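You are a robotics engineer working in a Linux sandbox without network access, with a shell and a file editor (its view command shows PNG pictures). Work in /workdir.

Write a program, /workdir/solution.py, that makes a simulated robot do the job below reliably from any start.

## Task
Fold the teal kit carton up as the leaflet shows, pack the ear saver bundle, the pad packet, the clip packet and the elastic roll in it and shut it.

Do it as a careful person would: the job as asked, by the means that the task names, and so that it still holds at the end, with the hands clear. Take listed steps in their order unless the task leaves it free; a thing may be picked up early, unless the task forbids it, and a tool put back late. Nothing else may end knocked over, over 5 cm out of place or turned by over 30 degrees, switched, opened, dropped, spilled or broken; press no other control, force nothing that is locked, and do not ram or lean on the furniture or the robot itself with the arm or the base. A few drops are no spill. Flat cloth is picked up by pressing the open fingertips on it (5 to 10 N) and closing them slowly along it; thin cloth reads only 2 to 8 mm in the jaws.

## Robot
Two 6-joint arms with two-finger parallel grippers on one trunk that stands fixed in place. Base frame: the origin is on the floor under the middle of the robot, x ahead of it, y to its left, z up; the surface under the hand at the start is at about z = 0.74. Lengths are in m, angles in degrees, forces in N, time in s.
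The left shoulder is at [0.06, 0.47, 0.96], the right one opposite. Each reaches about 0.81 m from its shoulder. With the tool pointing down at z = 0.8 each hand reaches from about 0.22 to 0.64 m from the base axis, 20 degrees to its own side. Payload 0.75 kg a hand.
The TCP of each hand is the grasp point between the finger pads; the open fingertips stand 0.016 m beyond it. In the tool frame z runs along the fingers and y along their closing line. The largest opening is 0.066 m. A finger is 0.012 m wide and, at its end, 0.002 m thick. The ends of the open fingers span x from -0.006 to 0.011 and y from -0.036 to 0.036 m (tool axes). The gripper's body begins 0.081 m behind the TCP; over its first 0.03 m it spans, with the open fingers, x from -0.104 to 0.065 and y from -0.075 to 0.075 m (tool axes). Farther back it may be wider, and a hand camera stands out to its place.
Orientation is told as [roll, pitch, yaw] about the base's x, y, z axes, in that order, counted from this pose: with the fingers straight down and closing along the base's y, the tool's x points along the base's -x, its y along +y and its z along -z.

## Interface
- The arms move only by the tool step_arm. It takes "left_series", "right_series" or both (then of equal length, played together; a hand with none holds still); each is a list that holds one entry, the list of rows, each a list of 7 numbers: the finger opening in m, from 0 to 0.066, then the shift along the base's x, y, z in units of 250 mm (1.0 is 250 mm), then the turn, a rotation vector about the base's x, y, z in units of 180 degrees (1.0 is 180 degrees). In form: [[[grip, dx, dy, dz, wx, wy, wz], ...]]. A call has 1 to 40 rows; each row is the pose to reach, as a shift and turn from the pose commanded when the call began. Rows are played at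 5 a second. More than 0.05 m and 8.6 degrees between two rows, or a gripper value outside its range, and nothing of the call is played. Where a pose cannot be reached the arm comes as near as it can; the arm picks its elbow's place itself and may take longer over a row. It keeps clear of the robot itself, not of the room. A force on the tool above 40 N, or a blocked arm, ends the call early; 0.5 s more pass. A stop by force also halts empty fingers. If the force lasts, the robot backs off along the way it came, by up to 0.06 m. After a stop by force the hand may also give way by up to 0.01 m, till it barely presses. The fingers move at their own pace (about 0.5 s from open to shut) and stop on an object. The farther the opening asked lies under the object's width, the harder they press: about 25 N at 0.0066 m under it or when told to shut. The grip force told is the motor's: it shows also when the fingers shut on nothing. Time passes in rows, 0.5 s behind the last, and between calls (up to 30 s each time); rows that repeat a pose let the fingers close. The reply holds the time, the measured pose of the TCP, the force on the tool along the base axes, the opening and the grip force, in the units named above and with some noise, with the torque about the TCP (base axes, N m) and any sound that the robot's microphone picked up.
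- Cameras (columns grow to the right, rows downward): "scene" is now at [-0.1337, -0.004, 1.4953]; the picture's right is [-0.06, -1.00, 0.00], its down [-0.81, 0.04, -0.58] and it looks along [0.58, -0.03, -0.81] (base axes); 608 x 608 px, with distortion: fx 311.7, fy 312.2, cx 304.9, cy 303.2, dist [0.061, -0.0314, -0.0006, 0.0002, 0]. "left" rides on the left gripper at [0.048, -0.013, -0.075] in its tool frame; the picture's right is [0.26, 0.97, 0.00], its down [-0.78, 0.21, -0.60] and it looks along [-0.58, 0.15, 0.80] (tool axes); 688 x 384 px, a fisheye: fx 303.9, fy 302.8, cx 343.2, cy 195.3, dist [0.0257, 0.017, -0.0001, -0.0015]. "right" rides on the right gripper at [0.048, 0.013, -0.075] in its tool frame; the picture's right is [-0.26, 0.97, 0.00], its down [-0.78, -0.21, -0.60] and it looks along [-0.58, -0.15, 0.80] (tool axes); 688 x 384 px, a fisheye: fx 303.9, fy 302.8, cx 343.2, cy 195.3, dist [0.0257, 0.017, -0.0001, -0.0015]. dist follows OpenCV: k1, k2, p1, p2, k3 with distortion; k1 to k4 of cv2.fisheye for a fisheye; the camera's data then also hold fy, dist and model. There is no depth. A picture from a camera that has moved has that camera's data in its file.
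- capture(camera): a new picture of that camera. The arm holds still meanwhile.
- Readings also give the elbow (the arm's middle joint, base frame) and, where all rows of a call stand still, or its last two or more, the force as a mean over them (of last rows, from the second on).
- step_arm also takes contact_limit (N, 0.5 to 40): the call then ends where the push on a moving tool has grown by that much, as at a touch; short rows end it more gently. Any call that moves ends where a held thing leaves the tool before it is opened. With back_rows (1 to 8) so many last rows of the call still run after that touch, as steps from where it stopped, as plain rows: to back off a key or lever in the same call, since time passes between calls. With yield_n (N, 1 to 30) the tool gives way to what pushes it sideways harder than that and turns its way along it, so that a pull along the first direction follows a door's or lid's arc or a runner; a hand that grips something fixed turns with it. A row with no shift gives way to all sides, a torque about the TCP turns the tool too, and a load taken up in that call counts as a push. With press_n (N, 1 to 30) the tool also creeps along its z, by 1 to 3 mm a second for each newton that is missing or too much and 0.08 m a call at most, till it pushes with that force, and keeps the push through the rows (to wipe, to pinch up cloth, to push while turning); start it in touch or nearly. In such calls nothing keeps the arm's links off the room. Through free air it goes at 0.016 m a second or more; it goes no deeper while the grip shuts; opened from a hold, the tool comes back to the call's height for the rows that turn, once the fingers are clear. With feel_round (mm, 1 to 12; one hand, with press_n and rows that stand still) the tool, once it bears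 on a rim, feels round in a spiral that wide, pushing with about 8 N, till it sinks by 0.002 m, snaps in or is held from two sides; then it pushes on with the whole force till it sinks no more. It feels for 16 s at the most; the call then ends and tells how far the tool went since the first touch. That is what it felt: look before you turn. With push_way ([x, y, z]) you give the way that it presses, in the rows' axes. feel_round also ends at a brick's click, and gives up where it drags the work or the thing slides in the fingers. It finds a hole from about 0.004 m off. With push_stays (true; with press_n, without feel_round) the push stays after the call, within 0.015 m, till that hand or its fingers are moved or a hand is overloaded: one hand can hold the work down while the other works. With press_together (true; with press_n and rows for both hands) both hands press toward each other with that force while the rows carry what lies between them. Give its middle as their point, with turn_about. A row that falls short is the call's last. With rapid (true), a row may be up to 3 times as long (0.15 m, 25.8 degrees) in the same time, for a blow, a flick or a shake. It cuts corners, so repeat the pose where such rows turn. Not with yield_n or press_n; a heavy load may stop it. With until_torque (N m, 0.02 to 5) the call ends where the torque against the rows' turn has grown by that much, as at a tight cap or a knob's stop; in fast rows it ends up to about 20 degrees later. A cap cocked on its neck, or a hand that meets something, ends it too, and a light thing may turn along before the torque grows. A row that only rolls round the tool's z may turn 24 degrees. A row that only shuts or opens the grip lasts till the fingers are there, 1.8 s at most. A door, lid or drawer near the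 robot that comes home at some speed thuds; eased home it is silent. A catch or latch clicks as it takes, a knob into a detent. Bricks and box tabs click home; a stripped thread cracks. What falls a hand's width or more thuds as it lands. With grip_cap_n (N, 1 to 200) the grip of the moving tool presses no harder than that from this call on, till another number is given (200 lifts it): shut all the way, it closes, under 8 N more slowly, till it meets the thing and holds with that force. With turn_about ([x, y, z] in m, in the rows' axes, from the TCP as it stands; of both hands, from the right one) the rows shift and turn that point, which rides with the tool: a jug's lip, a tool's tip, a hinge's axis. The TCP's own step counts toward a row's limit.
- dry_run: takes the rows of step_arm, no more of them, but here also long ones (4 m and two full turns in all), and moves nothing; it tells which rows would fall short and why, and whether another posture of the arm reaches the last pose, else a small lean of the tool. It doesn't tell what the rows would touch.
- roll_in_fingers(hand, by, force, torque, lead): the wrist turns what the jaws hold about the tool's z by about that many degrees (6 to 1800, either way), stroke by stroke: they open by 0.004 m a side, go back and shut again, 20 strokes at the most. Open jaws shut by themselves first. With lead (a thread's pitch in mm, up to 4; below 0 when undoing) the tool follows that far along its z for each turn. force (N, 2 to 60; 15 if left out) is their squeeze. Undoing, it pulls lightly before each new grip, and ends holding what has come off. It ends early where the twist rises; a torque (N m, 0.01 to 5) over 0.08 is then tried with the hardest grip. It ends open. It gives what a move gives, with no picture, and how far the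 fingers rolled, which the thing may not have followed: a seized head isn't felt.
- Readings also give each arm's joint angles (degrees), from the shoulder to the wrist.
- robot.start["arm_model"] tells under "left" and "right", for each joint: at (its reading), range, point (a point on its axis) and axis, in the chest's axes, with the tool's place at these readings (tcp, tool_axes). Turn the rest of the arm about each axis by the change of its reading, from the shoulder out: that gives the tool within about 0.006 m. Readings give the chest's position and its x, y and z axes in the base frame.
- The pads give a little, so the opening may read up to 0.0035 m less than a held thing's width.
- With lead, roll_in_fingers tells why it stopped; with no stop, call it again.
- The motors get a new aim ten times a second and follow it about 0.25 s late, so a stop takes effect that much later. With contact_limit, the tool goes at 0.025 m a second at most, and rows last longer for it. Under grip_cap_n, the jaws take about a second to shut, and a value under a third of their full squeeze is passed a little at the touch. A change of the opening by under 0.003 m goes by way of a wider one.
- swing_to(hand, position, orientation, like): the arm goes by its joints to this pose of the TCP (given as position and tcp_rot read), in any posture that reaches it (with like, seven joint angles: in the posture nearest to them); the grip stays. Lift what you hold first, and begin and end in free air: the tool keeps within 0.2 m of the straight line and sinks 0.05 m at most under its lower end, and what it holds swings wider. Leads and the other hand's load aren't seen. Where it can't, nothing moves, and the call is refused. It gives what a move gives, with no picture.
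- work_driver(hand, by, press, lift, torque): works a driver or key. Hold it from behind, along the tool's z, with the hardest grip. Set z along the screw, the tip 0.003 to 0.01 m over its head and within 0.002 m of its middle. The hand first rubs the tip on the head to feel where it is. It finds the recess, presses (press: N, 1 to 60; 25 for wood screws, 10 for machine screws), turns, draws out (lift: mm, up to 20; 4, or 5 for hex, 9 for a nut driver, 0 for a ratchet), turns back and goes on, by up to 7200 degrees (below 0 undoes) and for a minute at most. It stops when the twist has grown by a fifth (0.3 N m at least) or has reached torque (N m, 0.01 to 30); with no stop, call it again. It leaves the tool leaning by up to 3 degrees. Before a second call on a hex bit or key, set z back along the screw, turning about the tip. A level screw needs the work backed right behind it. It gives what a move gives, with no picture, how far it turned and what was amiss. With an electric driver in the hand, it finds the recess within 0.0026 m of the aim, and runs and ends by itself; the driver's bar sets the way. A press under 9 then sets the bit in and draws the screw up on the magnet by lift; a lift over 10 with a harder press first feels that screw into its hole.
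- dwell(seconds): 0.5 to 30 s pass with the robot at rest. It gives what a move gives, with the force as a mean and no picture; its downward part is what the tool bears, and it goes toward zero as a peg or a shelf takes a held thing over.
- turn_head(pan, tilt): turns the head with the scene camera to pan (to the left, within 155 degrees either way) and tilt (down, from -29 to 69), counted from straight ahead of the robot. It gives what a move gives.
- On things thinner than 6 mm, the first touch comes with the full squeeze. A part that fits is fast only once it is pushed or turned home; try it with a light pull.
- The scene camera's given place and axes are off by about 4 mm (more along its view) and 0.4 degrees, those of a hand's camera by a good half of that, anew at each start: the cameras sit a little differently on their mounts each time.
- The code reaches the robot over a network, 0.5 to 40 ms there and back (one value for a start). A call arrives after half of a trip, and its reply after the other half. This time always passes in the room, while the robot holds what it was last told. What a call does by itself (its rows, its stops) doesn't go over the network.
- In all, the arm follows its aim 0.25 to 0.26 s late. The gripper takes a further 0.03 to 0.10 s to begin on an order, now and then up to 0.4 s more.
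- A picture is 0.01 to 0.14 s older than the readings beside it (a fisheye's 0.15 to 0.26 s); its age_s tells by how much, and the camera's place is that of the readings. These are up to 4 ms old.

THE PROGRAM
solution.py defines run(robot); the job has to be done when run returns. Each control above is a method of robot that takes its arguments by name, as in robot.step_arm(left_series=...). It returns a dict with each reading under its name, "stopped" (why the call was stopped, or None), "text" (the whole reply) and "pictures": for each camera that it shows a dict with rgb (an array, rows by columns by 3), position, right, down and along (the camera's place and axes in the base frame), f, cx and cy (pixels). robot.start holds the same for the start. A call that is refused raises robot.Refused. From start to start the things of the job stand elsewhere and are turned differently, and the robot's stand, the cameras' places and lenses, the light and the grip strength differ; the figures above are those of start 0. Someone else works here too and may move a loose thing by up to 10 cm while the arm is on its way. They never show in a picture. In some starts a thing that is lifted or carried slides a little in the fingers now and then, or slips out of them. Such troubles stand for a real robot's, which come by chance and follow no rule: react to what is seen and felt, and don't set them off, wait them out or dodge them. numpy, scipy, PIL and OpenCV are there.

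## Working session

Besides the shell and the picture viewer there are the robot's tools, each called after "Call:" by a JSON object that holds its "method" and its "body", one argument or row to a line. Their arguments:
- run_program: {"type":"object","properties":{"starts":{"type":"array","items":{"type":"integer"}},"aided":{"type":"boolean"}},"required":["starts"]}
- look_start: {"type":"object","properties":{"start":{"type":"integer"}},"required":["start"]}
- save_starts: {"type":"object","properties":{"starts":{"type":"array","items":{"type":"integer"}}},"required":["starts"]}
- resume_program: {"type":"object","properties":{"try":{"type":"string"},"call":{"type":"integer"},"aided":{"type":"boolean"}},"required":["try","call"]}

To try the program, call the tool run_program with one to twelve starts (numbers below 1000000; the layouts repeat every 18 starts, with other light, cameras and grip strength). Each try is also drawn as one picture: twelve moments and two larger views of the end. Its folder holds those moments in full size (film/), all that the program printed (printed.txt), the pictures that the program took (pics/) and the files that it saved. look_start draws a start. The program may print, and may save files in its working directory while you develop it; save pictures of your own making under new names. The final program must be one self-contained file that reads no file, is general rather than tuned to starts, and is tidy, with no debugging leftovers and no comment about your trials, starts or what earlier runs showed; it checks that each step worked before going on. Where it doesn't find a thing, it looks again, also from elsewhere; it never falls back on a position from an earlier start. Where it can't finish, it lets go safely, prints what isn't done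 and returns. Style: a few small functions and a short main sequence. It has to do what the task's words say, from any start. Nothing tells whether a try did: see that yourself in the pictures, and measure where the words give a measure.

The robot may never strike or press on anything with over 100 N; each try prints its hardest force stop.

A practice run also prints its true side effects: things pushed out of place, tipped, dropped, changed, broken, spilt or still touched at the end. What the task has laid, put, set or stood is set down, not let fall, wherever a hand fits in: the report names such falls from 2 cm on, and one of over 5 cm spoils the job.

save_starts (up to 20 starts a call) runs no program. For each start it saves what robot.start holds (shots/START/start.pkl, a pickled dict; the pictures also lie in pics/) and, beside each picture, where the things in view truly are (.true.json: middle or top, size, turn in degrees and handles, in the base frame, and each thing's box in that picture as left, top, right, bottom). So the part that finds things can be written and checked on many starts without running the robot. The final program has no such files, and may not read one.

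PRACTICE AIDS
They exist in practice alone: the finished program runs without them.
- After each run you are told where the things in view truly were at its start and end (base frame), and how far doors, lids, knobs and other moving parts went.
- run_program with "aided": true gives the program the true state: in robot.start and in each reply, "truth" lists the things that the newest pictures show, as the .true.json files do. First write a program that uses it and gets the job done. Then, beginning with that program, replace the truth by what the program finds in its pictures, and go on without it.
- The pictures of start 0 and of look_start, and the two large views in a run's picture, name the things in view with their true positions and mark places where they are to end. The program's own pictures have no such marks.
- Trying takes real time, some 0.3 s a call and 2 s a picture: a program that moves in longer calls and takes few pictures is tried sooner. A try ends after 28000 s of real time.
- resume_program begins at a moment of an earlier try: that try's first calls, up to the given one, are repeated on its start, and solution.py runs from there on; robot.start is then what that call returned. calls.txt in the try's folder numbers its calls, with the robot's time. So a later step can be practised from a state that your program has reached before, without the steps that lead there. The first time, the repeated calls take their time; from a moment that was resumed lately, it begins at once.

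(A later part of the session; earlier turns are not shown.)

```bash
cd /workdir; cat src/b_carton.py src/b_kit.py src/d_bench.py src/g_main.py src/x_debug.py mk.py
```

```text
# ---------------------------------------------------------------- the carton

SIDE, END, WALL, WING, CARD = 0.0965, 0.1016, 0.0533, 0.092, 0.003
NEAR, FAR, BACK, FRONT = 1, -1, 1, -1


def mirrored(*half):
    return [*half, *[(-x, y) for x, y in half[::-1]]]


def blank():
    """Each panel's parent, a point of its crease, its way out from there and its outline, in mm on the flat blank."""
    yield 'base', None, (0, 0), X, mirrored((96.5, -101.6), (96.5, 101.7))
    for s in (NEAR, FAR):
        yield ('side', s), 'base', (96.5 * s, 0), X * s, np.multiply(
            [(96.5, -98.3), (149.8, -98.3), (149.8, 98.3), (96.5, 98.3)], (s, 1))
        for e in (BACK, FRONT):
            yield ('ear', s, e), ('side', s), (0, 98.3 * e), Y * e, np.multiply(
                [(100.6, 98.3), (148, 98.3), (148, 138), (138, 157.6), (100.6, 157.6)], (s, e))
    yield 'front', 'base', (0, -101.6), -Y, mirrored((96.7, -101.6), (96.7, -154.5))
    yield 'top', 'front', (0, -154.5), -Y, mirrored((94.2, -154.5), (94, -161.3))
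    yield 'inner', 'top', (0, -161.3), -Y, mirrored((94, -161.3), (91, -213), (71, -213), (69, -216), (38, -216), (36, -213))
    yield 'back', 'base', (0, 101.7), Y, mirrored((96.6, 101.7), (96.6, 154.8))
    yield 'lid', 'back', (0, 154.8), Y, mirrored((92, 154.8), (92, 347.8))
    for s in (NEAR, FAR):
        yield ('wing', s), 'lid', (92 * s, 0), X * s, np.multiply(
            [(92, 160.3), (103.7, 164.2), (116, 175), (126.5, 190), (136.8, 210.5), (136.8, 322.5), (92, 340)], (s, 1))
    yield 'flap', 'lid', (0, 347.8), Y, mirrored((87, 347.8), (75, 391.3))


Panel = namedtuple('Panel', 'parent crease out outline')
PANELS = {name: Panel(parent, np.r_[crease, 0] / 1000, out, np.pad(outline, [(0, 0), (0, 1)]) / 1000)
          for name, parent, crease, out, outline in blank()}


def carries(name, other):
    return other is not None and (other == name or carries(name, PANELS[other].parent))


class Rim:
    """Points along the edges of all panels of the flat blank."""

    def __init__(self):
        self.chart = np.full((1300, 640), -1, np.int16)
        points, outward, panels = [], [], []
        for k, panel in enumerate(PANELS.values()):
            cv2.fillPoly(self.chart, [self.cells(panel.outline)], k)
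            sense = np.sign(cv2.contourArea(self.cells(panel.outline), True))
            for a, b in zip(panel.outline, np.roll(panel.outline, -1, 0)):
                count = 1 + int(np.linalg.norm(b - a) / 0.003)
                points += list(np.linspace(a, b, 2 * count + 1)[1::2])
                outward += [np.cross(unit(b - a), UP) * sense] * count
                panels += [k] * count
        self.points, self.outward, self.panel = np.array(points), np.array(outward), np.array(panels)
        self.neighbour = self.panel_at(self.points + self.outward * 0.001)
        self.moved_by = np.array([[carries(name, other) for name in PANELS] for other in PANELS])[self.panel]

    @staticmethod
    def cells(points):
        return np.clip(points[..., :2] * 2000 + (320.5, 460.5), 0, (639, 1299)).astype(np.int32)

    def panel_at(self, points):
        cells = self.cells(points)
        return self.chart[cells[..., 1], cells[..., 0]]


RIM = Rim()


class Carton:
    """Where the carton lies, with its x toward the near side and its y toward the lid, and how far each panel is folded."""

    def __init__(self, x, y, yaw=180.0, folds=()):
        self.origin, self.yaw, self.axes = np.array([x, y, TABLE]), yaw, turn(UP, yaw)
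        self.folds = {**dict.fromkeys(PANELS, 0.0), **dict(folds)}

    def at(self, *point):
        return self.origin + self.axes @ point

    def on(self, name, point):
        """Where a point of a panel, given on the flat blank, is now."""
        axes, shift = (part[list(PANELS).index(name)] for part in self.frames)
        return axes @ point + shift

    def distance(self, other):
        return max(np.linalg.norm(self.at(0, y, 0) - other.at(0, y, 0)) for y in (-0.15, 0.25))

    def folded(self, folds):
        return Carton(*self.origin[:2], self.yaw, {**self.folds, **folds})

    def changed(self, x, y, yaw, *folds):
        """The carton shifted, turned and folded further by so much."""
        more = dict(zip(list(PANELS)[1:], folds))
        return Carton(*self.origin[:2] + (x, y), self.yaw + yaw, {k: a + more.get(k, 0) for k, a in self.folds.items()})

    @cached_property
    def frames(self):
        """For each panel, the turn and the shift that take its points from the flat blank to where they are."""
        frames = {None: (self.axes, self.origin + UP * CARD / 2)}
        for name, panel in PANELS.items():
            axes, shift = frames[panel.parent]
            folded = axes @ turn(np.cross(panel.out, UP), self.folds[name])
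            frames[name] = folded, shift + (axes - folded) @ panel.crease
        return tuple(np.array(part[1:]) for part in zip(*frames.values()))

    def outlines(self):
        return [panel.outline @ axes.T + shift for panel, axes, shift in zip(PANELS.values(), *self.frames)]

    def edges_seen_from(self, eye):
        """Which rim points bound a teal face for that eye, where they are, and which way is out of the face."""
        axes, shifts = self.frames
        eyes = np.einsum('kji,kj->ki', axes, eye - shifts)
        face = np.sign(eyes[:, 2])
        index = np.flatnonzero((RIM.neighbour < 0) | (face[RIM.neighbour] != face[RIM.panel]))
        k = RIM.panel[index]
        points = np.einsum('nij,nj->ni', axes[k], RIM.points[index] + np.outer(face[k], UP * CARD / 2)) + shifts[k]
        rays = (points - eye) @ axes
        reach = -eyes[:, None, 2] / (rays[..., 2] + 1e-12)
        pierced = RIM.panel_at(eyes[:, None] + rays * reach[..., None]) == np.arange(len(axes))[:, None]
        seen = ~(pierced & (reach > 0) & (reach < 0.995)).any(0)
        return index[seen], points[seen], np.einsum('nij,nj->ni', axes[k], RIM.outward[index])[seen]

    def rates(self, index, points, slopes):
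        """How a measure with these slopes at these rim points grows with each argument of changed."""
        axes, shifts = self.frames
        hinges = np.einsum('kij,kj->ki', axes, [np.cross(p.out, UP) if p.parent else UP for p in PANELS.values()])
        creases = np.einsum('kij,kj->ki', axes, [p.crease for p in PANELS.values()]) + shifts
        turning = np.cross(points, slopes) @ hinges.T - slopes @ np.cross(hinges, creases).T
        return np.c_[slopes[:, :2], np.radians(turning) * RIM.moved_by[index]]


# ---------------------------------------------------------------- the kit

def rectangle(length, width):
    return np.array([(1, 1, 0), (-1, 1, 0), (-1, -1, 0), (1, -1, 0)]) * (length / 2, width / 2, 0)


class Part(namedtuple('Part', 'name colour length width x y yaw', defaults=(0.42, 0.1, 0.0))):
    HEIGHT = 0.021

    @property
    def middle(self):
        return np.array([self.x, self.y, TABLE])

    @property
    def round(self):
        return self.length == self.width

    def changed(self, x, y, yaw):
        return self._replace(x=self.x + x, y=self.y + y, yaw=self.yaw + yaw)

    def symmetries(self):
        """The same part, told with each yaw along which the hand can take it."""
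        across = self._replace(length=self.width, width=self.length, yaw=self.yaw + 90)
        return [part.changed(0, 0, yaw) for part in (self, across) if part.width < 0.06
                for yaw in range(0, 360, 20 if self.round else 180)]

    def outlines(self):
        foot = rectangle(self.length, self.width)
        if self.round:
            foot = np.array([toward(X, Y, angle) for angle in range(0, 360, 20)]) * self.width / 2
        foot = foot @ turn(UP, self.yaw).T + self.middle
        return [np.r_[foot, foot + UP * self.HEIGHT]]


KIT = [Part('ear saver bundle', 'purple', 0.12, 0.024), Part('pad packet', 'yellow', 0.08, 0.048),
       Part('clip packet', 'green', 0.056, 0.04), Part('elastic roll', 'black', 0.05, 0.05)]
SLOTS = {'ear saver bundle': (0, -0.05, 0), 'pad packet': (-0.04, 0.018, 90),
         'clip packet': (0.042, 0.054, 90), 'elastic roll': (0.04, -0.006, 90)}


# ---------------------------------------------------------------- the bench

# Poses to view the blank from: shift in cm, then heading, forward lean and sideways lean in degrees.
TOURS = {'left': [(5, -5, 7, -135, 0, -30), (-5, 5, 13, -135, 25, -30), (0, 0, 13, -90, 0, -30),
                  (0, 0, 7, -90, 25, 30), (-5, -5, 13, 0, 0, 30), (0, 0, 13, 45, -25, 30)],
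         'right': [(0, -9, 7, -90, 25, 0), (0, 9, 7, -45, -25, -30), (5, -9, 7, 0, -25, -30),
                   (-5, 9, 7, 0, 25, 30), (-5, 9, 7, 90, 25, 0), (5, 0, 7, 90, 0, 30)]}


class Bench:
    """The robot and what it knows of the things on the table."""

    def __init__(self, robot):
        self.robot = robot
        self.hands = self.left, self.right = Hand(robot, 'left'), Hand(robot, 'right')
        self.left.other, self.right.other = self.right, self.left
        self.cameras = {None: Camera('scene'), **{hand: Camera(hand.side, hand) for hand in self.hands}}
        self.carton = self.overview = self.clutter = None
        self.parts = {}

    def view(self, hand=None):
        camera = self.cameras[hand]
        return View(camera, self.robot.capture(camera=camera.name)['pictures'][camera.name])

    def stand_by(self, *hands):
        """Takes the hands up and out of the scene camera's way."""
        for hand in hands or self.hands:
            hand.go(Aim([0.3, 0.85 * SHOULDER[hand.side][1], TABLE + 0.21], leaning(X, 0), 0.066), step=0.04, swing=8)

    def locate(self, hand, *doubtful):
        """Finds the carton anew with the scene camera and that hand's; returns how far off it was thought to be."""
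        for turns in (range(-24, 25, 4), range(-90, 91, 4)):
            found = find_carton(self.carton, [self.view(), self.view(hand)], doubtful, turns)
            if found:
                report(self, found, doubtful)  # DEBUG
                off, self.carton = found.distance(self.carton), found
                return off
            self.stand_by(hand)
        raise Failed('the carton is not to be seen')

    def survey(self, along=0.05, *doubtful):
        """Finds the carton with the right hand over it, and follows it if it is not where it was."""
        for _ in range(4):
            self.right.go(Aim(self.carton.at(0, along, 0.13), leaning(-self.carton.axes[:, 1], 0), 0.066))
            if self.locate(self.right, *doubtful) < 0.025:
                return self.carton
        raise Failed('the carton does not lie still')

    def find(self, kind):
        """Finds a part of the kit, from the head or else from the left hand at several places."""
        part = find_part(kind, self.view(), 0.3)
        for x, y in [(0.3, 0.2), (0.3, 0.04), (0.44, 0.08)]:
            if not part:
                self.left.go(Aim([x, y, TABLE + 0.19], leaning(X, -20), 0.066))
                part = find_part(kind, self.view(self.left), 0.3)
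        if not part:
            raise Failed(f'the {kind.name} is not to be seen')
        self.parts[kind.name] = part
        report_part(self, part)  # DEBUG


def get_bearings(bench):
    """Finds the blank and learns, from views all round it, where the hands and the cameras truly are."""
    bench.left.take_stock()
    bench.stand_by()
    for pan in (-15, 15, 0):
        views = [bench.view()]
        carton = find_carton(Carton(0.4, -0.2), views, turns=range(-90, 91, 4))
        if not carton:
            bench.robot.turn_head(pan=pan, tilt=54)
            continue
        x, y, _ = carton.origin
        for hand, spot in zip(bench.hands, [(0.35, np.clip(y + 0.2, 0.04, 0.1)), np.clip((x, y), (0.36, -0.26), (0.42, -0.2))]):
            for *shift, heading, lean, roll in TOURS[hand.side]:
                axes = leaning(toward(X, Y, heading), lean) @ turn(X, roll)
                hand.go(Aim(np.r_[spot, TABLE] + np.divide(shift, 100), axes, 0.066), step=0.04, swing=8)
                views.append(bench.view(hand))
            bench.stand_by(hand)
        bench.carton = fit(carton, views, [70, 50, 35, 25, 18, 12, 8, 5, 3, 3],
                           [(0.003, 0.004)] + [(0.015, 0.06)] * (len(views) - 1), 0.001)
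        again = find_carton(carton, [bench.view()])
        if again and again.distance(carton) < 0.003 and calibrate(bench.cameras.values(), views) < 4:
            return
    raise Failed('no steady view of the blank')


def survey_table(bench):
    """Finds the parts of the kit and charts everything else that stands on the table."""
    view = bench.overview = bench.view()
    bench.carton = find_carton(bench.carton, [view]) or bench.carton
    for kind in KIT:
        bench.find(kind)
    known = drawn(view.cast(outline) for thing in [bench.carton, *bench.parts.values()] for outline in thing.outlines())
    known |= GRID[..., 0] < view.cast(DECK)[0]
    bench.clutter = widened(ndimage.binary_opening(~view.colours['wood'] & ~widened(known, 0.012), iterations=2), 0.005)


# ---------------------------------------------------------------- the job

STEPS = [('find the blank', get_bearings), ('find the parts', survey_table), ('make room', make_room),
         ('fold the sides', fold_sides), ('fold the ears', fold_ears), ('roll the front wall', roll_front_wall),
         ('lock its tabs', lock_tabs), ('raise the back wall', raise_back_wall), ('fold the wings and the flap', fold_wings_and_flap),
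         ('pack the parts', pack), ('shut the lid', shut_lid)]


def let_go(bench):
    for hand in bench.hands:
        with suppress(Failed, bench.robot.Refused):
            hand.take_stock()
            hand.open(min(0.066, hand.width + 0.02))
            hand.go(hand.aim.moved(-hand.aim.axes[:, 2] * 0.1))


def run(robot):
    bench = Bench(robot)
    for done, (_, step) in enumerate(STEPS):
        try:
            step(bench)
        except (Failed, robot.Refused) as trouble:
            let_go(bench)
            print(f'Stopped: {trouble}. Not done: {", ".join(name for name, _ in STEPS[done:])}.')
            return
    print('The carton is folded, packed and shut.')

import pickle, time, base64, zlib, traceback
LOG=[]; SEEN={}; TRUE={}; STATES={}; BASE=0; FIRST=0; STOP=99; STATE=None; EXTRA=None
OUT=open('out.txt','w') if __name__!='dry' else None
def say(*a): print(*a,file=OUT,flush=True)
NM={('side',1):'right side',('side',-1):'left side',('wing',1):'right lid wing',('wing',-1):'left lid wing','front':'front wall','top':'wall top','inner':'inner wall','back':'back wall','lid':'lid','flap':'lid flap',**{('ear',s,e):f'{a} {b} ear' for s,a in((1,'right'),(-1,'left')) for e,b in((1,'back'),(-1,'front'))}}
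def short(n): return ''.join(w[0] for w in n.split())
def note(r): TRUE.update({t['name'].replace('teal kit carton','').strip():t for t in r.get('truth',[])})
class Spy:
    def __init__(s,robot): s.r=robot; s.start=robot.start; s.Refused=robot.Refused; note(s.start)
    def __getattr__(s,n):
        def f(**k):
            r=getattr(s.r,n)(**k); LOG.append((n,k,r)); note(r)
            if 'heard' in r: say('   SOUND',BASE+len(LOG),r['heard'])
            return r
        return f
def angs():
    T=TRUE; s=''
    for n,t in T.items():
        if 'now' in t and abs(t['now']-SEEN.get(n,0))>1.4: SEEN[n]=t['now']; s+=short(n)+'=%.0f '%t['now']
    if '' in T:
        c=np.r_[np.array(T['']['centre'])*1000,T['']['yaw']%360,T['']['tilt']]
        if abs(c-SEEN.get('C',0)).max()>1.8: SEEN['C']=c; s+='C%.0f,%.0f,%.0f/%.0f/%.0f'%tuple(c)
    return s
def rep(h,tag=''):
    say(BASE+len(LOG),tag,h.side[0],'e%.0f,%.0f,%.0f'%tuple(h.error().round(3)*1000+0),'F%d'%h.reply[h.side+'_contact_force'][2],'g%.1f/%.0f'%(h.width*1000,h.reply[h.side+'_grip_force']),angs())
def report(b,c,doubtful=()):
    s='%d see %.0f,%.0f/%.1f'%(BASE+len(LOG),*c.origin[:2]*1000,c.yaw); LOG[-1][2]['belief']=[(*x.origin[:2],x.yaw,x.folds) for x in (b.carton,c)],doubtful
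    if '' in TRUE: s+=' err %.0f,%.0f/%.1f'%(*(c.origin-TRUE['']['centre'])[:2]*1000,c.yaw-TRUE['']['yaw']%360)
    for k,n in NM.items():
        t=TRUE.get(n,{}).get('now')
        if k in doubtful or abs(c.folds[k]-(b.carton.folds[k] if t is None else t))>6: s+=' %s=%.0f'%(short(n),c.folds[k])+('' if t is None else '(%.0f)'%t)
    say(s)
def report_part(b,p):
    if not p: return say('  part not seen')
    t=TRUE.get(p.name); say('  ',p.name[:4],'%.0f,%.0f/%.0f s%.2f'%(p.x*1000,p.y*1000,p.yaw,search.score),'err %.0f,%.0f/%.0f z%.0f'%(*(p.middle-t['centre'])[:2]*1000,0 if p.round else (p.yaw-t['yaw']+90)%180-90,t['centre'][2]*1000-740) if t else '')
def state(b):
    c=b.carton
    return dict(off=[h.offsets for h in b.hands],aims=[vars(h.aim) for h in b.hands],err=[k.error for k in b.cameras.values()],carton=c and (*c.origin[:2],c.yaw,c.folds),parts={k:tuple(p) for k,p in b.parts.items()},clutter=b.clutter,eye=b.overview and b.overview.pose,clicks=b.left.clicks)
def restore(b,s):
    for h,o in zip(b.hands,s['off']): h.offsets=o
    for k,e in zip(b.cameras.values(),s['err']): k.error=e
    b.carton=Carton(*s['carton']); b.parts={k:Part(*p) for k,p in s['parts'].items()}; b.clutter=s['clutter']; b.left.clicks=s['clicks']
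    b.overview=View.__new__(View); b.overview.pose=s['eye']
    b.left.take_stock()
    for h,a in zip(b.hands,s['aims']): h.aim=h.aim.but(gap=a['gap'],squeeze=a['squeeze'])
def mark(b,name):
    b.left.reply=b.right.reply=b.robot.dwell(seconds=0.5); STATES[name]=BASE+len(LOG),state(b); say('== mark',name,'call',BASE+len(LOG),'t',b.left.reply['clock'],angs())
def run(robot):
    b=Bench(Spy(robot))
    try:
        if STATE: restore(b,pickle.loads(zlib.decompress(base64.b64decode(STATE))))
        for i,(name,step) in enumerate(STEPS):
            if FIRST<=i<STOP: step(b); mark(b,i+1)
        if EXTRA: EXTRA(b)
    except Failed as e: say('FAILED',e)
    except Exception: say(traceback.format_exc())
    finally: pickle.dump((robot.start,LOG),open('log.pkl','wb')); pickle.dump({**STATES,'end':(0,state(b))},open('states.pkl','wb'))
"""mk.py final | mk.py stop [run first [extra.py]]"""
import sys,glob,pickle,base64,zlib
src=''.join(open(f).read().rstrip('\n')+'\n' for f in sorted(glob.glob('src/[a-g]_*.py')))
if sys.argv[1]=='final':
    src=''.join(l for l in src.splitlines(True) if '# DEBUG' not in l)
else:
    src+=open('src/x_debug.py').read()+'STOP=%s\n'%sys.argv[1]
    if len(sys.argv)>2:
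        d=sorted(glob.glob('runs/*'))[-1] if sys.argv[2]=='-' else glob.glob('runs/'+sys.argv[2]+'*')[0]
        key=int(sys.argv[3]) if sys.argv[3].isdigit() else sys.argv[3]
        call,s=pickle.load(open(d+'/states.pkl','rb'))[key]
        src+='FIRST=%s; BASE=%d; STATE=%r\n'%(key if isinstance(key,int) else 99,call,base64.b64encode(zlib.compress(pickle.dumps(s))).decode())
        print('resume',d[5:],call)
    if len(sys.argv)>4: src+=open(sys.argv[4]).read()
compile(src,'s','exec'); open('solution.py','w').write(src)
```

```bash
cd /workdir; cat src/c_see.py src/f_pack.py
```

```text
# ---------------------------------------------------------------- seeing

CELL = 0.0025
GRID = np.stack(np.meshgrid(np.arange(0, 0.8, CELL), np.arange(-0.9, 0.54, CELL), indexing='ij'), -1)


def frame(place, axes):
    return np.r_[np.c_[axes, place], [[0, 0, 0, 1]]]


def nudge(change):
    return frame(change[:3], Rotation.from_rotvec(change[3:]).as_matrix())


def drawn(outlines):
    """A map of the table that is true inside these outlines."""
    chart = np.zeros(GRID.shape[:2], np.uint8)
    for outline in outlines:
        cells = (np.asarray(outline)[:, :2] - GRID[0, 0])[:, ::-1] / CELL
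        cv2.fillConvexPoly(chart, cv2.convexHull(np.round(cells * 16).astype(np.int32)), 1, shift=4)
    return chart > 0


def widened(chart, margin):
    return cv2.dilate(chart.astype(np.uint8), cv2.getStructuringElement(cv2.MORPH_ELLIPSE, (1 + 2 * round(margin / CELL),) * 2)) > 0


def marked(chart, points):
    cells = np.clip(np.round((points[..., :2] - GRID[0, 0]) / CELL), 0, np.subtract(chart.shape, 1)).astype(int)
    return chart[cells[..., 0], cells[..., 1]]


def tealness(rgb):
    return (np.minimum(rgb[..., 1], rgb[..., 2]) - rgb[..., 0]) / (rgb.sum(-1) + 30)


class Camera:
    def __init__(self, name, hand=None):
        self.name, self.hand, self.error = name, hand, np.zeros(6)


class View:
    """A picture, the place of its camera and the edges of the teal faces in it."""

    def __init__(self, camera, picture):
        self.camera, self.picture, self.rgb = camera, picture, picture['rgb'].astype(np.float32)
        self.mount = frame(picture['position'], np.transpose([picture[k] for k in ('right', 'down', 'along')]))
        if camera.hand:
            self.joints, self.gap = camera.hand.read_joints(), camera.hand.width
            self.mount = np.linalg.inv(frame(*forward(camera.name, self.joints))) @ self.mount
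        self.pose = self.reckoned_pose()
        self.certainty = np.zeros((6, 6))

    def reckoned_pose(self):
        hand, pose = self.camera.hand, self.mount @ nudge(self.camera.error)
        return frame(*forward(hand.side, self.joints + hand.offsets)) @ pose if hand else pose

    def project(self, points, pose=None):
        pose, lens, k = self.pose if pose is None else pose, self.picture, self.picture['dist']
        x, y, z = np.moveaxis((points - pose[:3, 3]) @ pose[:3, :3], -1, 0)
        if lens['model'] == 'fisheye':
            radius = np.hypot(x, y) + 1e-12
            angle = np.arctan2(radius, z)
            u, v = np.array([x, y]) / radius * angle * np.polyval([*k[::-1], 1], np.minimum(angle, 1.6) ** 2)
        else:
            x, y = x / z, y / z
            r2 = x * x + y * y
            scale = np.polyval([k[4], k[1], k[0], 1], r2) + 2 * k[2] * y + 2 * k[3] * x
            u, v = x * scale + k[3] * r2, y * scale + k[2] * r2
        return np.stack([lens['cx'] + lens['f'] * u, lens['cy'] + lens['fy'] * v], -1)

    @cached_property
    def colours(self):
        """Maps of the table that tell where each colour shows, judged against the colour of the wood."""
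        r, g, b = np.moveaxis(self.rgb, -1, 0) / (self.rgb.sum(-1) + 30)
        wood = np.median(self.rgb[(abs(r - b - 0.17) < 0.09) & (abs(g - b - 0.09) < 0.06) & (r + g + b > 0.88)], 0)
        pixels = self.project(np.dstack([GRID, np.full(GRID.shape[:2], TABLE)])).astype(np.float32)
        picture = np.where(self.fingers()[..., None], np.nan, self.rgb / wood * (0.41, 0.34, 0.25))
        chart = cv2.remap(picture, pixels, None, cv2.INTER_LINEAR, borderValue=(np.nan,) * 3)
        light = chart.sum(-1)
        r, g, b = np.moveaxis(chart, -1, 0) / np.maximum(light, 0.45)
        return {'wood': (abs(r - b - 0.185) < 0.075) & (abs(g - b - 0.1) < 0.055) & (light > 0.45),
                'teal': (b - r > 0.08) & (abs(g - b) < 0.06),
                'purple': (b - g > 0.05) & (r > g),
                'yellow': np.where(abs(r - g - 0.07) < 0.07, np.clip(((g - b - 0.1) * light) / 0.1, 0, 1), 0),
                'green': (g - r > 0.04) & (g - b > 0.06),
                'black': (light < 0.5) & (np.ptp([r, g, b], axis=0) < 0.13)}

    def cast(self, points):
        """Where the points show in those maps."""
        eye = self.pose[:3, 3]
        return eye + (points - eye) * (TABLE - eye[2]) / (points[..., 2:] - eye[2])

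    def fingers(self):
        mask = np.zeros(self.rgb.shape[:2], np.uint8)
        for side in (-1, 1) if self.camera.hand else ():
            slices = [self.project(np.array([(0.002 + x * (0.009 + 0.2 * back), side * (self.gap / 2 + y), TCP_TO_TIP - back)
                                             for x in (-1, 1) for y in (-0.001, 0.004 + 0.6 * back)]), self.mount)
                      for back in np.linspace(0, 0.08, 6)]
            for pair in zip(slices, slices[1:]):
                cv2.fillConvexPoly(mask, cv2.convexHull(np.vstack(pair).astype(np.int32)), 1)
        return cv2.dilate(mask, np.ones((21, 21))) > 0

    @cached_property
    def edges(self):
        """Pixels where teal borders on table, paper or a cut edge, and the direction out of the teal at each."""
        smooth = cv2.GaussianBlur(self.rgb, (0, 0), 0.7)
        warmth = self.rgb[..., 0] - self.rgb[..., 1:].mean(-1)
        slope = np.dstack([ndimage.gaussian_filter(warmth, 1.1, order) for order in ((0, 1), (1, 0))])
        steep = np.linalg.norm(slope, axis=-1)
        rows, columns = np.nonzero((steep > 4) & ~self.fingers())
        pixels, out = np.c_[columns, rows], slope[rows, columns] / steep[rows, columns, None]

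        def probe(image, distance):
            return ndimage.map_coordinates(image, (pixels + out * distance).T[::-1], order=1)

        before, peak, after = (probe(steep, d) for d in (-1, 0, 1))
        teal, red = tealness(smooth), probe(smooth[..., 0], 2.5) / np.percentile(smooth[..., 0], 90)
        good = ((peak > before) & (peak >= after) & (probe(teal, -2.5) > 0.08) & (probe(teal, 2.5) < 0.02)
                & ((red > 0.6) | (red > 0.25) & (probe(teal, 2.5) < -0.1)))
        shift = (after - before)[good] / (2 * (2 * peak - before - after)[good])
        return pixels[good] + out[good] * shift[:, None], out[good]

    def match(self, carton, reach):
        """Pairs edge pixels with rim points within reach; gives these, their normals in the picture and the misses."""
        index, points, outward = carton.edges_seen_from(self.pose[:3, 3])
        pixels = self.project(points)
        face = carton.frames[0][RIM.panel[index], :, 2]
        along, out = (self.project(points + way * 1e-4) - pixels for way in (np.cross(face, outward), outward))
        normals = along[:, ::-1] * (1, -1) / (np.linalg.norm(along, axis=1, keepdims=True) + 1e-12)
        normals *= np.sign((normals * out).sum(1, keepdims=True))
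        seen, seen_out = self.edges
        distance, k = cKDTree(np.c_[pixels, normals * (6 + reach)]).query(np.c_[seen, seen_out * (6 + reach)])
        near = distance < reach + (5 if self.camera.hand else 2)
        k = k[near]
        return index[k], points[k], normals[k], ((seen[near] - pixels[k]) * normals[k]).sum(1)


def fit(carton, views, reaches, slack, give):
    """Moves the carton, its folds and the cameras until the rim lies on the edges seen.

    slack tells for each view, in m and radians, and give for the folds, in degrees, how far off they may have been.
    """
    count = len(PANELS) + 2
    spread = np.concatenate([[0.05, 0.05, 15], np.broadcast_to(give, count - 3), np.repeat(slack, 3)])
    total = np.zeros(len(spread))
    for reach in reaches:
        normal, pull = np.diag(spread ** -2), -total / spread ** 2
        for i, view in enumerate(views):
            within = reach if view.camera.hand else max(1.5, reach / 5)
            index, points, normals, misses = view.match(carton, within)
            pixels, axes, eye = view.project(points), view.pose[:3, :3], view.pose[:3, 3]
            slopes = np.stack([((view.project(points + way * 1e-5) - pixels) * normals).sum(1) / 1e-5 for way in np.eye(3)], 1)
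            own = slice(count + 6 * i, count + 6 * i + 6)
            rates = np.zeros((len(misses), len(spread)))
            rates[:, :count] = carton.rates(index, points, slopes)
            rates[:, own] = -np.c_[slopes @ axes, np.cross(points - eye, slopes) @ axes]
            weighted = rates.T * np.clip(1 - (misses / within) ** 2, 0, 1) ** 2 / within ** 2
            normal, pull, view.certainty = normal + weighted @ rates, pull + weighted @ misses, weighted[own] @ rates[:, own]
        step = np.linalg.solve(normal, pull)
        total, carton = total + step, carton.changed(*step[:count])
        for view, change in zip(views, step[count:].reshape(-1, 6)):
            view.pose = view.pose @ nudge(change)
    return carton


def search(thing, view, evidence, turns, rim=0):
    """Slides and turns a thing's shape over a map of evidence for it, which counts against it in a rim of so many cells.

    Returns the thing where it fits best, or None if it fits nowhere.
    """
    spectrum, best = np.fft.rfft2(cv2.GaussianBlur(evidence * 1.0, (0, 0), 1)), (0.0,)
    for yaw in turns:
        shape = drawn(view.cast(outline) for outline in thing.changed(0, 0, yaw).outlines())
        template = np.fft.rfft2(2.0 * shape - widened(shape, rim * CELL)).conj() / shape.sum()
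        scores = np.fft.fftshift(np.fft.irfft2(spectrum * template, shape.shape))
        shift = (np.unravel_index(scores.argmax(), shape.shape) - np.array(shape.shape) // 2) * CELL
        best = max(best, (scores.max(), *shift, yaw))
    search.score = best[0]  # DEBUG
    return thing.changed(*best[1:]) if best[0] > 0.18 else None


def agreement(carton, views):
    """How much of the edges seen the carton's rim explains."""
    total = 0.0
    for view in views:
        _, points, _, misses = view.match(carton, 12 if view.camera.hand else 2)
        size = np.linalg.norm(points - view.pose[:3, 3], axis=1) / view.picture['f']
        total += np.clip(1 - (misses * size / 0.004) ** 2, 0, 1) @ size
    return total


def refold(carton, views, name):
    """The carton with one panel folded as far as explains the views best."""
    return max([carton] + [carton.folded({name: angle}) for angle in range(-30, 121, 6)],
               key=lambda c: agreement(c, views) + 0.012 * (c is carton))


def calibrate(cameras, views):
    """Finds the joints' offsets and the cameras' mounting errors from views fitted to the carton at rest.

    Returns how badly a typical view then agrees with its fit, in standard errors.
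    """
    hands = [camera.hand for camera in cameras if camera.hand]
    spreads = ([np.repeat((0.003, 0.005) if camera.hand else (0.006, 0.008), 3) for camera in cameras]
               + [np.array([1.0, 1.0, 1.0, 2.0, 2.0, 2.0])] * len(hands) + [np.array([0.1, 0.1, 0, 0, 0, 0.1])])
    floor = np.diag(np.repeat((0.0003, 0.0015), 3) ** 2)
    weights = [np.linalg.inv(np.linalg.cholesky(np.linalg.inv(view.certainty + np.eye(6)) + floor)) for view in views]

    def misses(values):
        parts = iter(values.reshape(-1, 6) * spreads)
        for camera in cameras:
            camera.error = next(parts)
        for hand in hands:
            hand.offsets = next(parts)
        result, shift = [values], nudge(next(parts))
        for view, weight in zip(views, weights):
            miss = np.linalg.inv(shift @ view.pose) @ view.reckoned_pose()
            result.append(weight @ np.r_[miss[:3, 3], (miss - miss.T)[[2, 0, 1], [1, 2, 0]] / 2])
        return np.concatenate(result)

    values = least_squares(misses, np.zeros(6 * len(spreads)), loss='soft_l1', f_scale=2, max_nfev=25).x
    say('cal', np.linalg.norm(misses(values)[len(values):].reshape(-1, 6), axis=1).round(1), *[h.offsets.round(1) for h in hands])  # DEBUG
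    return np.median(np.linalg.norm(misses(values)[len(values):].reshape(-1, 6), axis=1))


def find_carton(expected, views, doubtful=(), turns=range(-24, 25, 4)):
    """The carton as the views show it, or None; the first view is the scene camera's."""
    carton = search(expected, views[0], 1.0 * views[0].colours['teal'] - views[0].colours['wood'], turns)
    if carton is None:
        return None
    slack = [(0.0007, 0.002) if view.camera.hand else (0.0015, 0.001) for view in views]
    carton = fit(carton, views[:1], [25, 15, 10], slack[:1], 0.5)
    carton = fit(carton, views, [14, 9], slack, 0.5)
    for name in doubtful:
        carton = refold(carton, views, name)
    return fit(carton, views, [12, 8, 5, 4, 3, 3], slack, [8 if name in doubtful else 3 for name in list(PANELS)[1:]])


def find_part(expected, view, within):
    """The part as the view shows it within that distance of where it is expected, or None."""
    near = np.linalg.norm(GRID - expected.middle[:2], axis=-1) < within + expected.length
    evidence = view.colours[expected.colour] * near
    coarse, fine, rim = ([0], [0], 7) if expected.round else (range(-84, 85, 12), range(-16, 17, 2), 4)
    part = search(expected, view, evidence, coarse, rim)
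    return part and search(part, view, evidence, fine, rim)


# ---------------------------------------------------------------- moving the parts

SQUARE = np.stack(np.meshgrid(np.linspace(-0.5, 0.5, 11), np.linspace(-0.5, 0.5, 9), 0), -1).reshape(-1, 3)
HAND_CORNERS = np.array([(x, y * side, -z) for side in (-1, 1) for x, y, z in [
    (22, 50, 50), (-22, 50, 50), (22, 62, 75), (-22, 62, 75), (25, 78, 97), (-25, 78, 97),
    (45, 55, 90), (66, 25, 86), (-65, 40, 97), (-104, 20, 97)]]) / 1000
Room = namedtuple('Room', 'hand outside wish floor leans', defaults=(0.0, (0, 10, -12, 20, 30, -24, 40)))


def crowding(chart, part, places, margin, fingers=True):
    """How much of a map's marks the part would cover at each place, with a margin and the fingers at its sides."""
    points = SQUARE * (part.length + 2 * margin, part.width + 2 * margin, 0)
    if fingers:
        points = np.r_[points, SQUARE * (5 * margin, part.width + 0.016 + 3.3 * margin, 0)]
    return marked(chart, places[..., None, :] + points @ turn(UP, part.yaw).T).mean(-1)


def others(bench, part):
    return drawn(other.outlines()[0] for other in bench.parts.values() if other.name != part.name)


def has_room(bench, places, corners):
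    """Whether the hand stays clear of the robot's deck and of clutter, which may stand wherever the overview shows any."""
    points = places[..., None, :] + corners
    on_deck = (points[..., 0] < DECK[0]) & (points[..., 2] < DECK[2])
    return ~(on_deck | marked(bench.clutter, points) & marked(bench.clutter, bench.overview.cast(points))).any(-1)


def grip_on(part, lean, roll=0.0):
    """The hand across the part, heading along its yaw."""
    gap = min(0.066, part.width + 0.02)
    height = 0.005 + abs(np.radians(roll)) * gap / 2.4
    return Aim(part.middle + UP * height, leaning(toward(X, Y, part.yaw), lean) @ turn(X, roll), gap)


def best_grip(bench, hand, part, lean):
    """The part, turned as that hand best takes it at that lean, and the hand's sideways lean; or None."""
    crowd, costs, most = others(bench, part), {}, np.degrees(0.008 / part.width)
    for turned in part.symmetries():
        for roll in np.array([0, -1, 1, -1.5, 1.5]) * most:
            grip = grip_on(turned, lean, roll)
            if has_room(bench, grip.tip, HAND_CORNERS @ grip.axes.T):
                costs[turned, roll] = (abs(grip.joints(hand.side)[5]) + 10 * abs(roll) + 15000 * turned.width
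                                       + 2000 * crowding(crowd, turned, part.middle, 0.008))
    return next(((turned, roll) for turned, roll in sorted(costs, key=costs.get) if hand.can_reach(grip_on(turned, lean, roll))), None)


def best_place(bench, part, lean, room):
    """The part as it would lie at the best free place in the room, or None."""
    stride = 1 if room.floor else 2
    places = np.pad(GRID[::stride, ::stride][~room.outside[::stride, ::stride]], [(0, 0), (0, 1)], constant_values=TABLE)
    crowd, costs = others(bench, part) | bench.clutter, {}
    for yaw in np.arange(-30, 136, 15) * (-1 if room.hand is bench.left else 1):
        turned = part._replace(yaw=yaw)
        free = places[has_room(bench, places, HAND_CORNERS * (1.15, 1.15, 1) @ grip_on(turned, lean).axes.T)]
        free = free[crowding(room.outside, turned, free, 0.01) == 0]
        free = free[crowding(crowd, turned, free, 0.001 if room.floor else 0.005) == 0]
        cost = np.linalg.norm(free - room.wish.middle, axis=1) + crowding(crowd, turned, free, 0.008) / 4
        for (x, y, _), value in zip(free, cost + 0.08 * abs(np.sin(np.radians(yaw - room.wish.yaw)))):
            costs[turned._replace(x=x, y=y)] = value
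    return next((placed for placed in sorted(costs, key=costs.get) if room.hand.can_reach(grip_on(placed, lean))), None)


def plan_move(bench, parts, rooms):
    """The first move that can be made of one of these parts into one of these rooms."""
    for part, room in ((part, room(bench, part)) for part in parts for room in rooms):
        for lean in room.leans:
            grip = best_grip(bench, room.hand, part, lean)
            placed = grip and best_place(bench, grip[0], lean, room)
            if placed:
                return room.hand, *grip, lean, placed, room.floor
    raise Failed(f'there is no way to move the {parts[0].name}')


def move(bench, hand, part, roll, lean, placed, floor):
    """Looks at the part from close by, takes it and sets it down as planned; afterwards the bench knows where it lies."""
    say('move', part.name, hand.side, 'yaw %.0f roll %.0f lean %d to %.3f %.3f %d' % (part.yaw, roll, lean, *placed[4:]))  # DEBUG
    if abs(hand.other.aim.tip[1]) < 0.35:
        bench.stand_by(hand.other)
    hand.go(grip_on(part, lean, roll).moved(UP * 0.075).but(gap=0.066))
    seen = find_part(part, bench.view(hand), 0.06)
    report_part(bench, seen)  # DEBUG
    if seen and np.linalg.norm(seen.middle - part.middle) < 0.015 and abs(seen.yaw - part.yaw) < 15:
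        grip, high = grip_on(seen, lean, roll), UP * (0.068 if floor else 0.032)
        goal = grip_on(placed, lean).but(tip=placed.middle + UP * (grip.tip[2] - TABLE + floor))
        hand.go(grip.moved(UP * 0.03), grip, step=0.012)
        rep(hand, 'at part')  # DEBUG
        if abs(hand.shut(16) - part.width) < 0.012:
            hand.go(*[aim.but(gap=0.0) for aim in (grip.moved(high), goal.moved(high))], step=0.018)
        rep(hand, 'carried')  # DEBUG
        if abs(hand.width - part.width) < 0.012:
            hand.go(goal.but(gap=0.0), step=0.01)
            seen = placed
        hand.open(min(0.066, max(hand.width, part.width) + 0.01))
        hand.go(hand.aim.moved(UP * 0.06), hand.aim.moved(UP * 0.075).but(gap=0.066))
        seen = find_part(seen, bench.view(hand), 0.06)
        report_part(bench, seen)  # DEBUG
    if seen:
        bench.parts[part.name] = seen
    else:
        bench.stand_by(hand)
        bench.find(part)


def halfway(bench, part):
    """The table between the hands."""
    return Room(bench.right, ~drawn([rectangle(0.26, 0.22) + (0.35, 0.1, 0)]), part._replace(x=0.32, y=0.1, yaw=90))


def aside(bench, part):
    """The table to the left of where the carton is folded."""
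    x, y = np.moveaxis(GRID, -1, 0)
    free = (y > np.where(abs(x - 0.37) < 0.035, 0.135, 0.105)) & (y < 0.4) & (x < 0.62)
    return Room(bench.left, ~free, part._replace(x=np.clip(part.x, 0.28, 0.48), y=0.16, yaw=90))


def inside(bench, part):
    carton, (across, along, yaw) = bench.carton, SLOTS[part.name]
    x, y, _ = carton.at(across, along, 0)
    floor = drawn([carton.origin + rectangle(2 * SIDE - CARD, 2 * SIDE - 2 * CARD) @ carton.axes.T])
    return Room(bench.left, ~floor, part._replace(x=x, y=y, yaw=carton.yaw + yaw), CARD, (12, 18, 0))


def make_room(bench):
    """Moves those parts aside that lie where the carton is to be folded."""
    for _ in range(16):
        waiting = [part for part in bench.parts.values() if crowding(aside(bench, part).outside, part, part.middle, 0.005)]
        if not waiting:
            return bench.stand_by(bench.left)
        waiting.sort(key=lambda part: -np.linalg.norm(part.middle - SHOULDER['left']))
        move(bench, *plan_move(bench, waiting, (aside, halfway)))
    raise Failed('the parts could not be moved aside')


def pack(bench):
    for _ in range(20):
        waiting = [part for part in bench.parts.values() if crowding(inside(bench, part).outside, part, part.middle, 0.005, False)]
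        if not waiting:
            return
        move(bench, *plan_move(bench, waiting, (inside, aside, halfway)))
        bench.locate(bench.left)
    raise Failed('the parts could not be put in')
```

```bash
cd /workdir; python3 mk.py 5 054 3
```

```text
resume 054_start108 59
```

Call:
{"method": "resume_program", "body": {
  "try": "054_start108",
  "call": 59,
  "aided": true
}}

```text
start 108: the program ran to its end; ended at 294 s after 112 calls; force stops 0; side effects: none; picture: runs/070_start108/film.png
truly, at the start (base frame, m): teal kit carton middle [0.444, -0.228, 0.741], turned 170.0 degrees; ear saver bundle middle [0.297, 0.033, 0.75], turned 141.0 degrees; teal kit carton inside top [0.444, -0.23, 0.743], turned 170.0 degrees; pad packet middle [0.518, 0.07, 0.751], turned 31.0 degrees; clip packet middle [0.508, 0.167, 0.751], turned -26.0 degrees; elastic roll middle [0.254, 0.193, 0.75], turned -111.0 degrees; wide pad middle [0.245, 0.28, 0.749], turned -85.0 degrees; shield visor middle [0.499, 0.39, 0.82], turned -93.0 degrees; chin guard middle [0.391, 0.39, 0.747], turned -88.0 degrees; wide pad middle [0.245, 0.35, 0.749], turned -88.0 degrees; teal kit carton inner wall middle [0.478, -0.044, 0.741], turned to 0.0 degrees (shut 90.0, open 0.0); teal kit carton right side middle [0.323, -0.206, 0.741], turned to 0.0 degrees (shut 90.0, open 0.0); teal kit carton right front ear middle [0.346, -0.081, 0.741], turned to -0.0 degrees (shut 90.0, open 0.0); teal kit carton wall top middle [0.472, -0.073, 0.741], turned to -0.0 degrees (shut 90.0, open 0.0); temple pad middle [0.3, 0.415, 0.749], turned -86.0 degrees; teal kit carton front wall middle [0.467, -0.102, 0.741], turned to -0.0 degrees (shut 90.0, open 0.0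)
truly, at the end (base frame, m): teal kit carton middle [0.418, -0.13, 0.741], turned 175.0 degrees; ear saver bundle middle [0.31, 0.185, 0.75], turned 91.0 degrees; teal kit carton inside top [0.418, -0.132, 0.743], turned 175.0 degrees; pad packet middle [0.443, 0.189, 0.751], turned -90.0 degrees; clip packet middle [0.508, 0.167, 0.751], turned -26.0 degrees; elastic roll middle [0.254, 0.193, 0.75], turned -111.0 degrees; teal kit carton right back ear middle [0.285, -0.247, 0.741], turned to -0.0 degrees (shut 90.0, open 0.0); teal kit carton right side middle [0.296, -0.12, 0.741], turned to -0.0 degrees (shut 90.0, open 0.0); teal kit carton back wall middle [0.407, -0.258, 0.741], turned to 0.0 degrees (shut 90.0, open 0.0); teal kit carton right lid wing middle [0.284, -0.374, 0.742], turned to 0.5 degrees (shut 90.0, open 0.0); teal kit carton lid middle [0.396, -0.381, 0.741], turned to -0.0 degrees (shut 90.0, open 0.0); temple pad middle [0.3, 0.415, 0.749], turned -86.0 degrees; teal kit carton left back ear middle [0.507, -0.266, 0.768], turned to -0.3 degrees (shut 90.0, open 0.0); wide pad middle [0.245, 0.42, 0.749], turned -94.0 degrees; temple pad middle [0.3, 0.48, 0.749], turned -93.0 degrees; wide pad middle [0.245, 0.35, 0.749], turned -88.0 degrees
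truly, parts that move: teal kit carton inner wall turns from 90 (shut) to 0 (open) degrees: 0 at the start, 0 to 0 on the way, 0 at the end; teal kit carton right side turns from 90 (shut) to 0 (open) degrees: 0 at the start, 0 to 2.4 on the way, -0 at the end; teal kit carton right front ear turns from 90 (shut) to 0 (open) degrees: -0 at the start, -0 to -0 on the way, -0 at the end; teal kit carton wall top turns from 90 (shut) to 0 (open) degrees: -0 at the start, -0 to -0 on the way, -0 at the end; teal kit carton front wall turns from 90 (shut) to 0 (open) degrees: -0 at the start, -0 to 0.3 on the way, 0.1 at the end; teal kit carton right lid wing turns from 90 (shut) to 0 (open) degrees: 0 at the start, 0 to 0.5 on the way, 0.5 at the end; teal kit carton right back ear turns from 90 (shut) to 0 (open) degrees: 0 at the start, -0.2 to 0.3 on the way, -0 at the end; teal kit carton left back ear turns from 90 (shut) to 0 (open) degrees: 0 at the start, -15.1 to 1 on the way, -0.3 at the end
```

```bash
cd /workdir; cat $(ls -d runs/*|tail -1)/out.txt
```

```text
64 see 438,-233/168.9 err -6,-5/-1.1 ls=0(0)
68 table -0.3 card 2.2 level -2.5 r e-2,-1,0 F13 g66.0/0 C444,-228,741/170/0
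69 nip r e-2,-1,0 F11 g58.0/8 
70 slit 2.3 r e0,-2,0 F9 g43.4/12 ls=2 C437,-226,741/169/0
71 top r e0,0,1 F0 g40.3/0 ls=1 C433,-225,741/169/0
73 prised r e-1,-1,0 F9 g15.6/0 C430,-226,742/168/0
74 free r e0,0,-2 F-3 g66.0/0 
77 see 425,-228/167.6 err -5,-2/-0.4 ls=1(-0)
80 see 424,-229/167.6 err -6,-3/-0.4 ls=1(-0)
84 table -0.5 card 2.0 level -2.5 r e-2,0,0 F14 g66.0/0 
85 nip r e-2,-1,0 F10 g57.7/8 
86 slit 2.3 r e0,-2,0 F10 g43.4/13 ls=3 C422,-224,741/168/0
87 top r e0,1,0 F0 g40.3/0 ls=0 
89 prised r e-1,-2,0 F8 g15.6/0 C419,-223,742/168/0
90 free r e-1,0,-2 F-3 g66.0/0 
93 see 412,-226/166.8 err -6,-3/-0.2 ls=1(0)
96 see 412,-227/166.8 err -6,-4/-0.2 ls=1(0)
100 table -0.3 card 2.1 level -2.7 r e-3,0,0 F10 g65.5/0 
101 nip r e-1,-1,0 F10 g56.4/10 
102 slit 2.5 r e0,-1,0 F11 g42.6/10 ls=2 C412,-221,741/167/0
103 top r e1,1,0 F1 g40.6/0 ls=0 C410,-221,741/167/0
105 prised r e-1,-2,1 F9 g15.9/0 C408,-221,742/166/0
106 free r e0,-1,-2 F-2 g65.5/0 
109 see 401,-224/165.2 err -6,-3/-0.8 ls=1(-0)
112 see 401,-225/165.2 err -6,-4/-0.8 ls=1(-0)
116 table -0.3 card 2.1 level -2.5 r e-2,0,0 F15 g65.8/1 
117 nip r e-2,0,0 F12 g58.8/8 
118 slit 0.5 r e0,-1,-2 F5 g46.3/32 C399,-220,741/166/0
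119 top r e0,1,0 F0 g46.3/32 ls=51 C403,-219,743/165/1
121 prised r e0,-1,0 F9 g15.9/0 ls=8 bw=2 C402,-227,754/166/8
122 free r e0,0,-2 F-2 g66.0/0 ls=16 bw=0 C409,-230,742/167/0
125 see 403,-233/166.6 err -6,-3/-0.4 ls=16(16)
128 nip r e-2,-1,0 F12 g57.7/8 
129 top r e-1,-1,-2 F9 g46.8/11 ls=65 C405,-230,741/167/0
131 nip r e-4,0,0 F14 g43.9/9 ls=30 C407,-230,741/167/0
132 top r e-2,1,0 F17 g40.3/12 ls=81 
134 nip r e-5,1,0 F16 g38.5/6 ls=42 C409,-230,741/167/0
135 top r e-4,0,-3 F11 g25.2/0 ls=108 C413,-232,741/167/0
137 face r e1,-3,1 F7 g2.1/33 ls=131 
139 carried r e1,0,3 F2 g1.8/33 ls=90 C417,-129,742/174/0
143 over r e4,-1,4 F13 g22.1/6 lbe=-15 ls=143 lfe=-15 C412,-129,741/174/0
145 rest r e0,0,-1 F0 g59.5/0 lbe=-0 ls=83 lfe=-0 C408,-130,741/174/0
148 see 403,-133/173.7 err -5,-3/-0.3 rs=-0(0)
152 table 0.7 card 2.9 level -2.2 r e-2,-1,0 F12 g65.8/0 
153 nip r e-1,-1,0 F10 g56.4/8 
154 slit 3.2 r e-4,-1,0 F12 g44.7/16 rs=2 C411,-130,741/175/0
155 top r e0,0,0 F1 g39.8/0 
STOP 10 row 8 (row 8: the arm would meet the robot's body; short by 0.011 m and 3.0 degr
STOP 4 row 2 (row 2: the arm would meet the robot's body; short by 0.01 m and 1.0 degre
STOP 4 row 1 (row 1: the arm would meet the robot's body; short by 0.006 m and 1.0 degr
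STOP 4 row 1 (row 1: the arm would meet the robot's body; short by 0.008 m and 1.0 degr
STOP 4 row 1 (row 1: the arm would meet the robot's body; short by 0.008 m and 1.0 degr
FAILED the right arm is blocked
```

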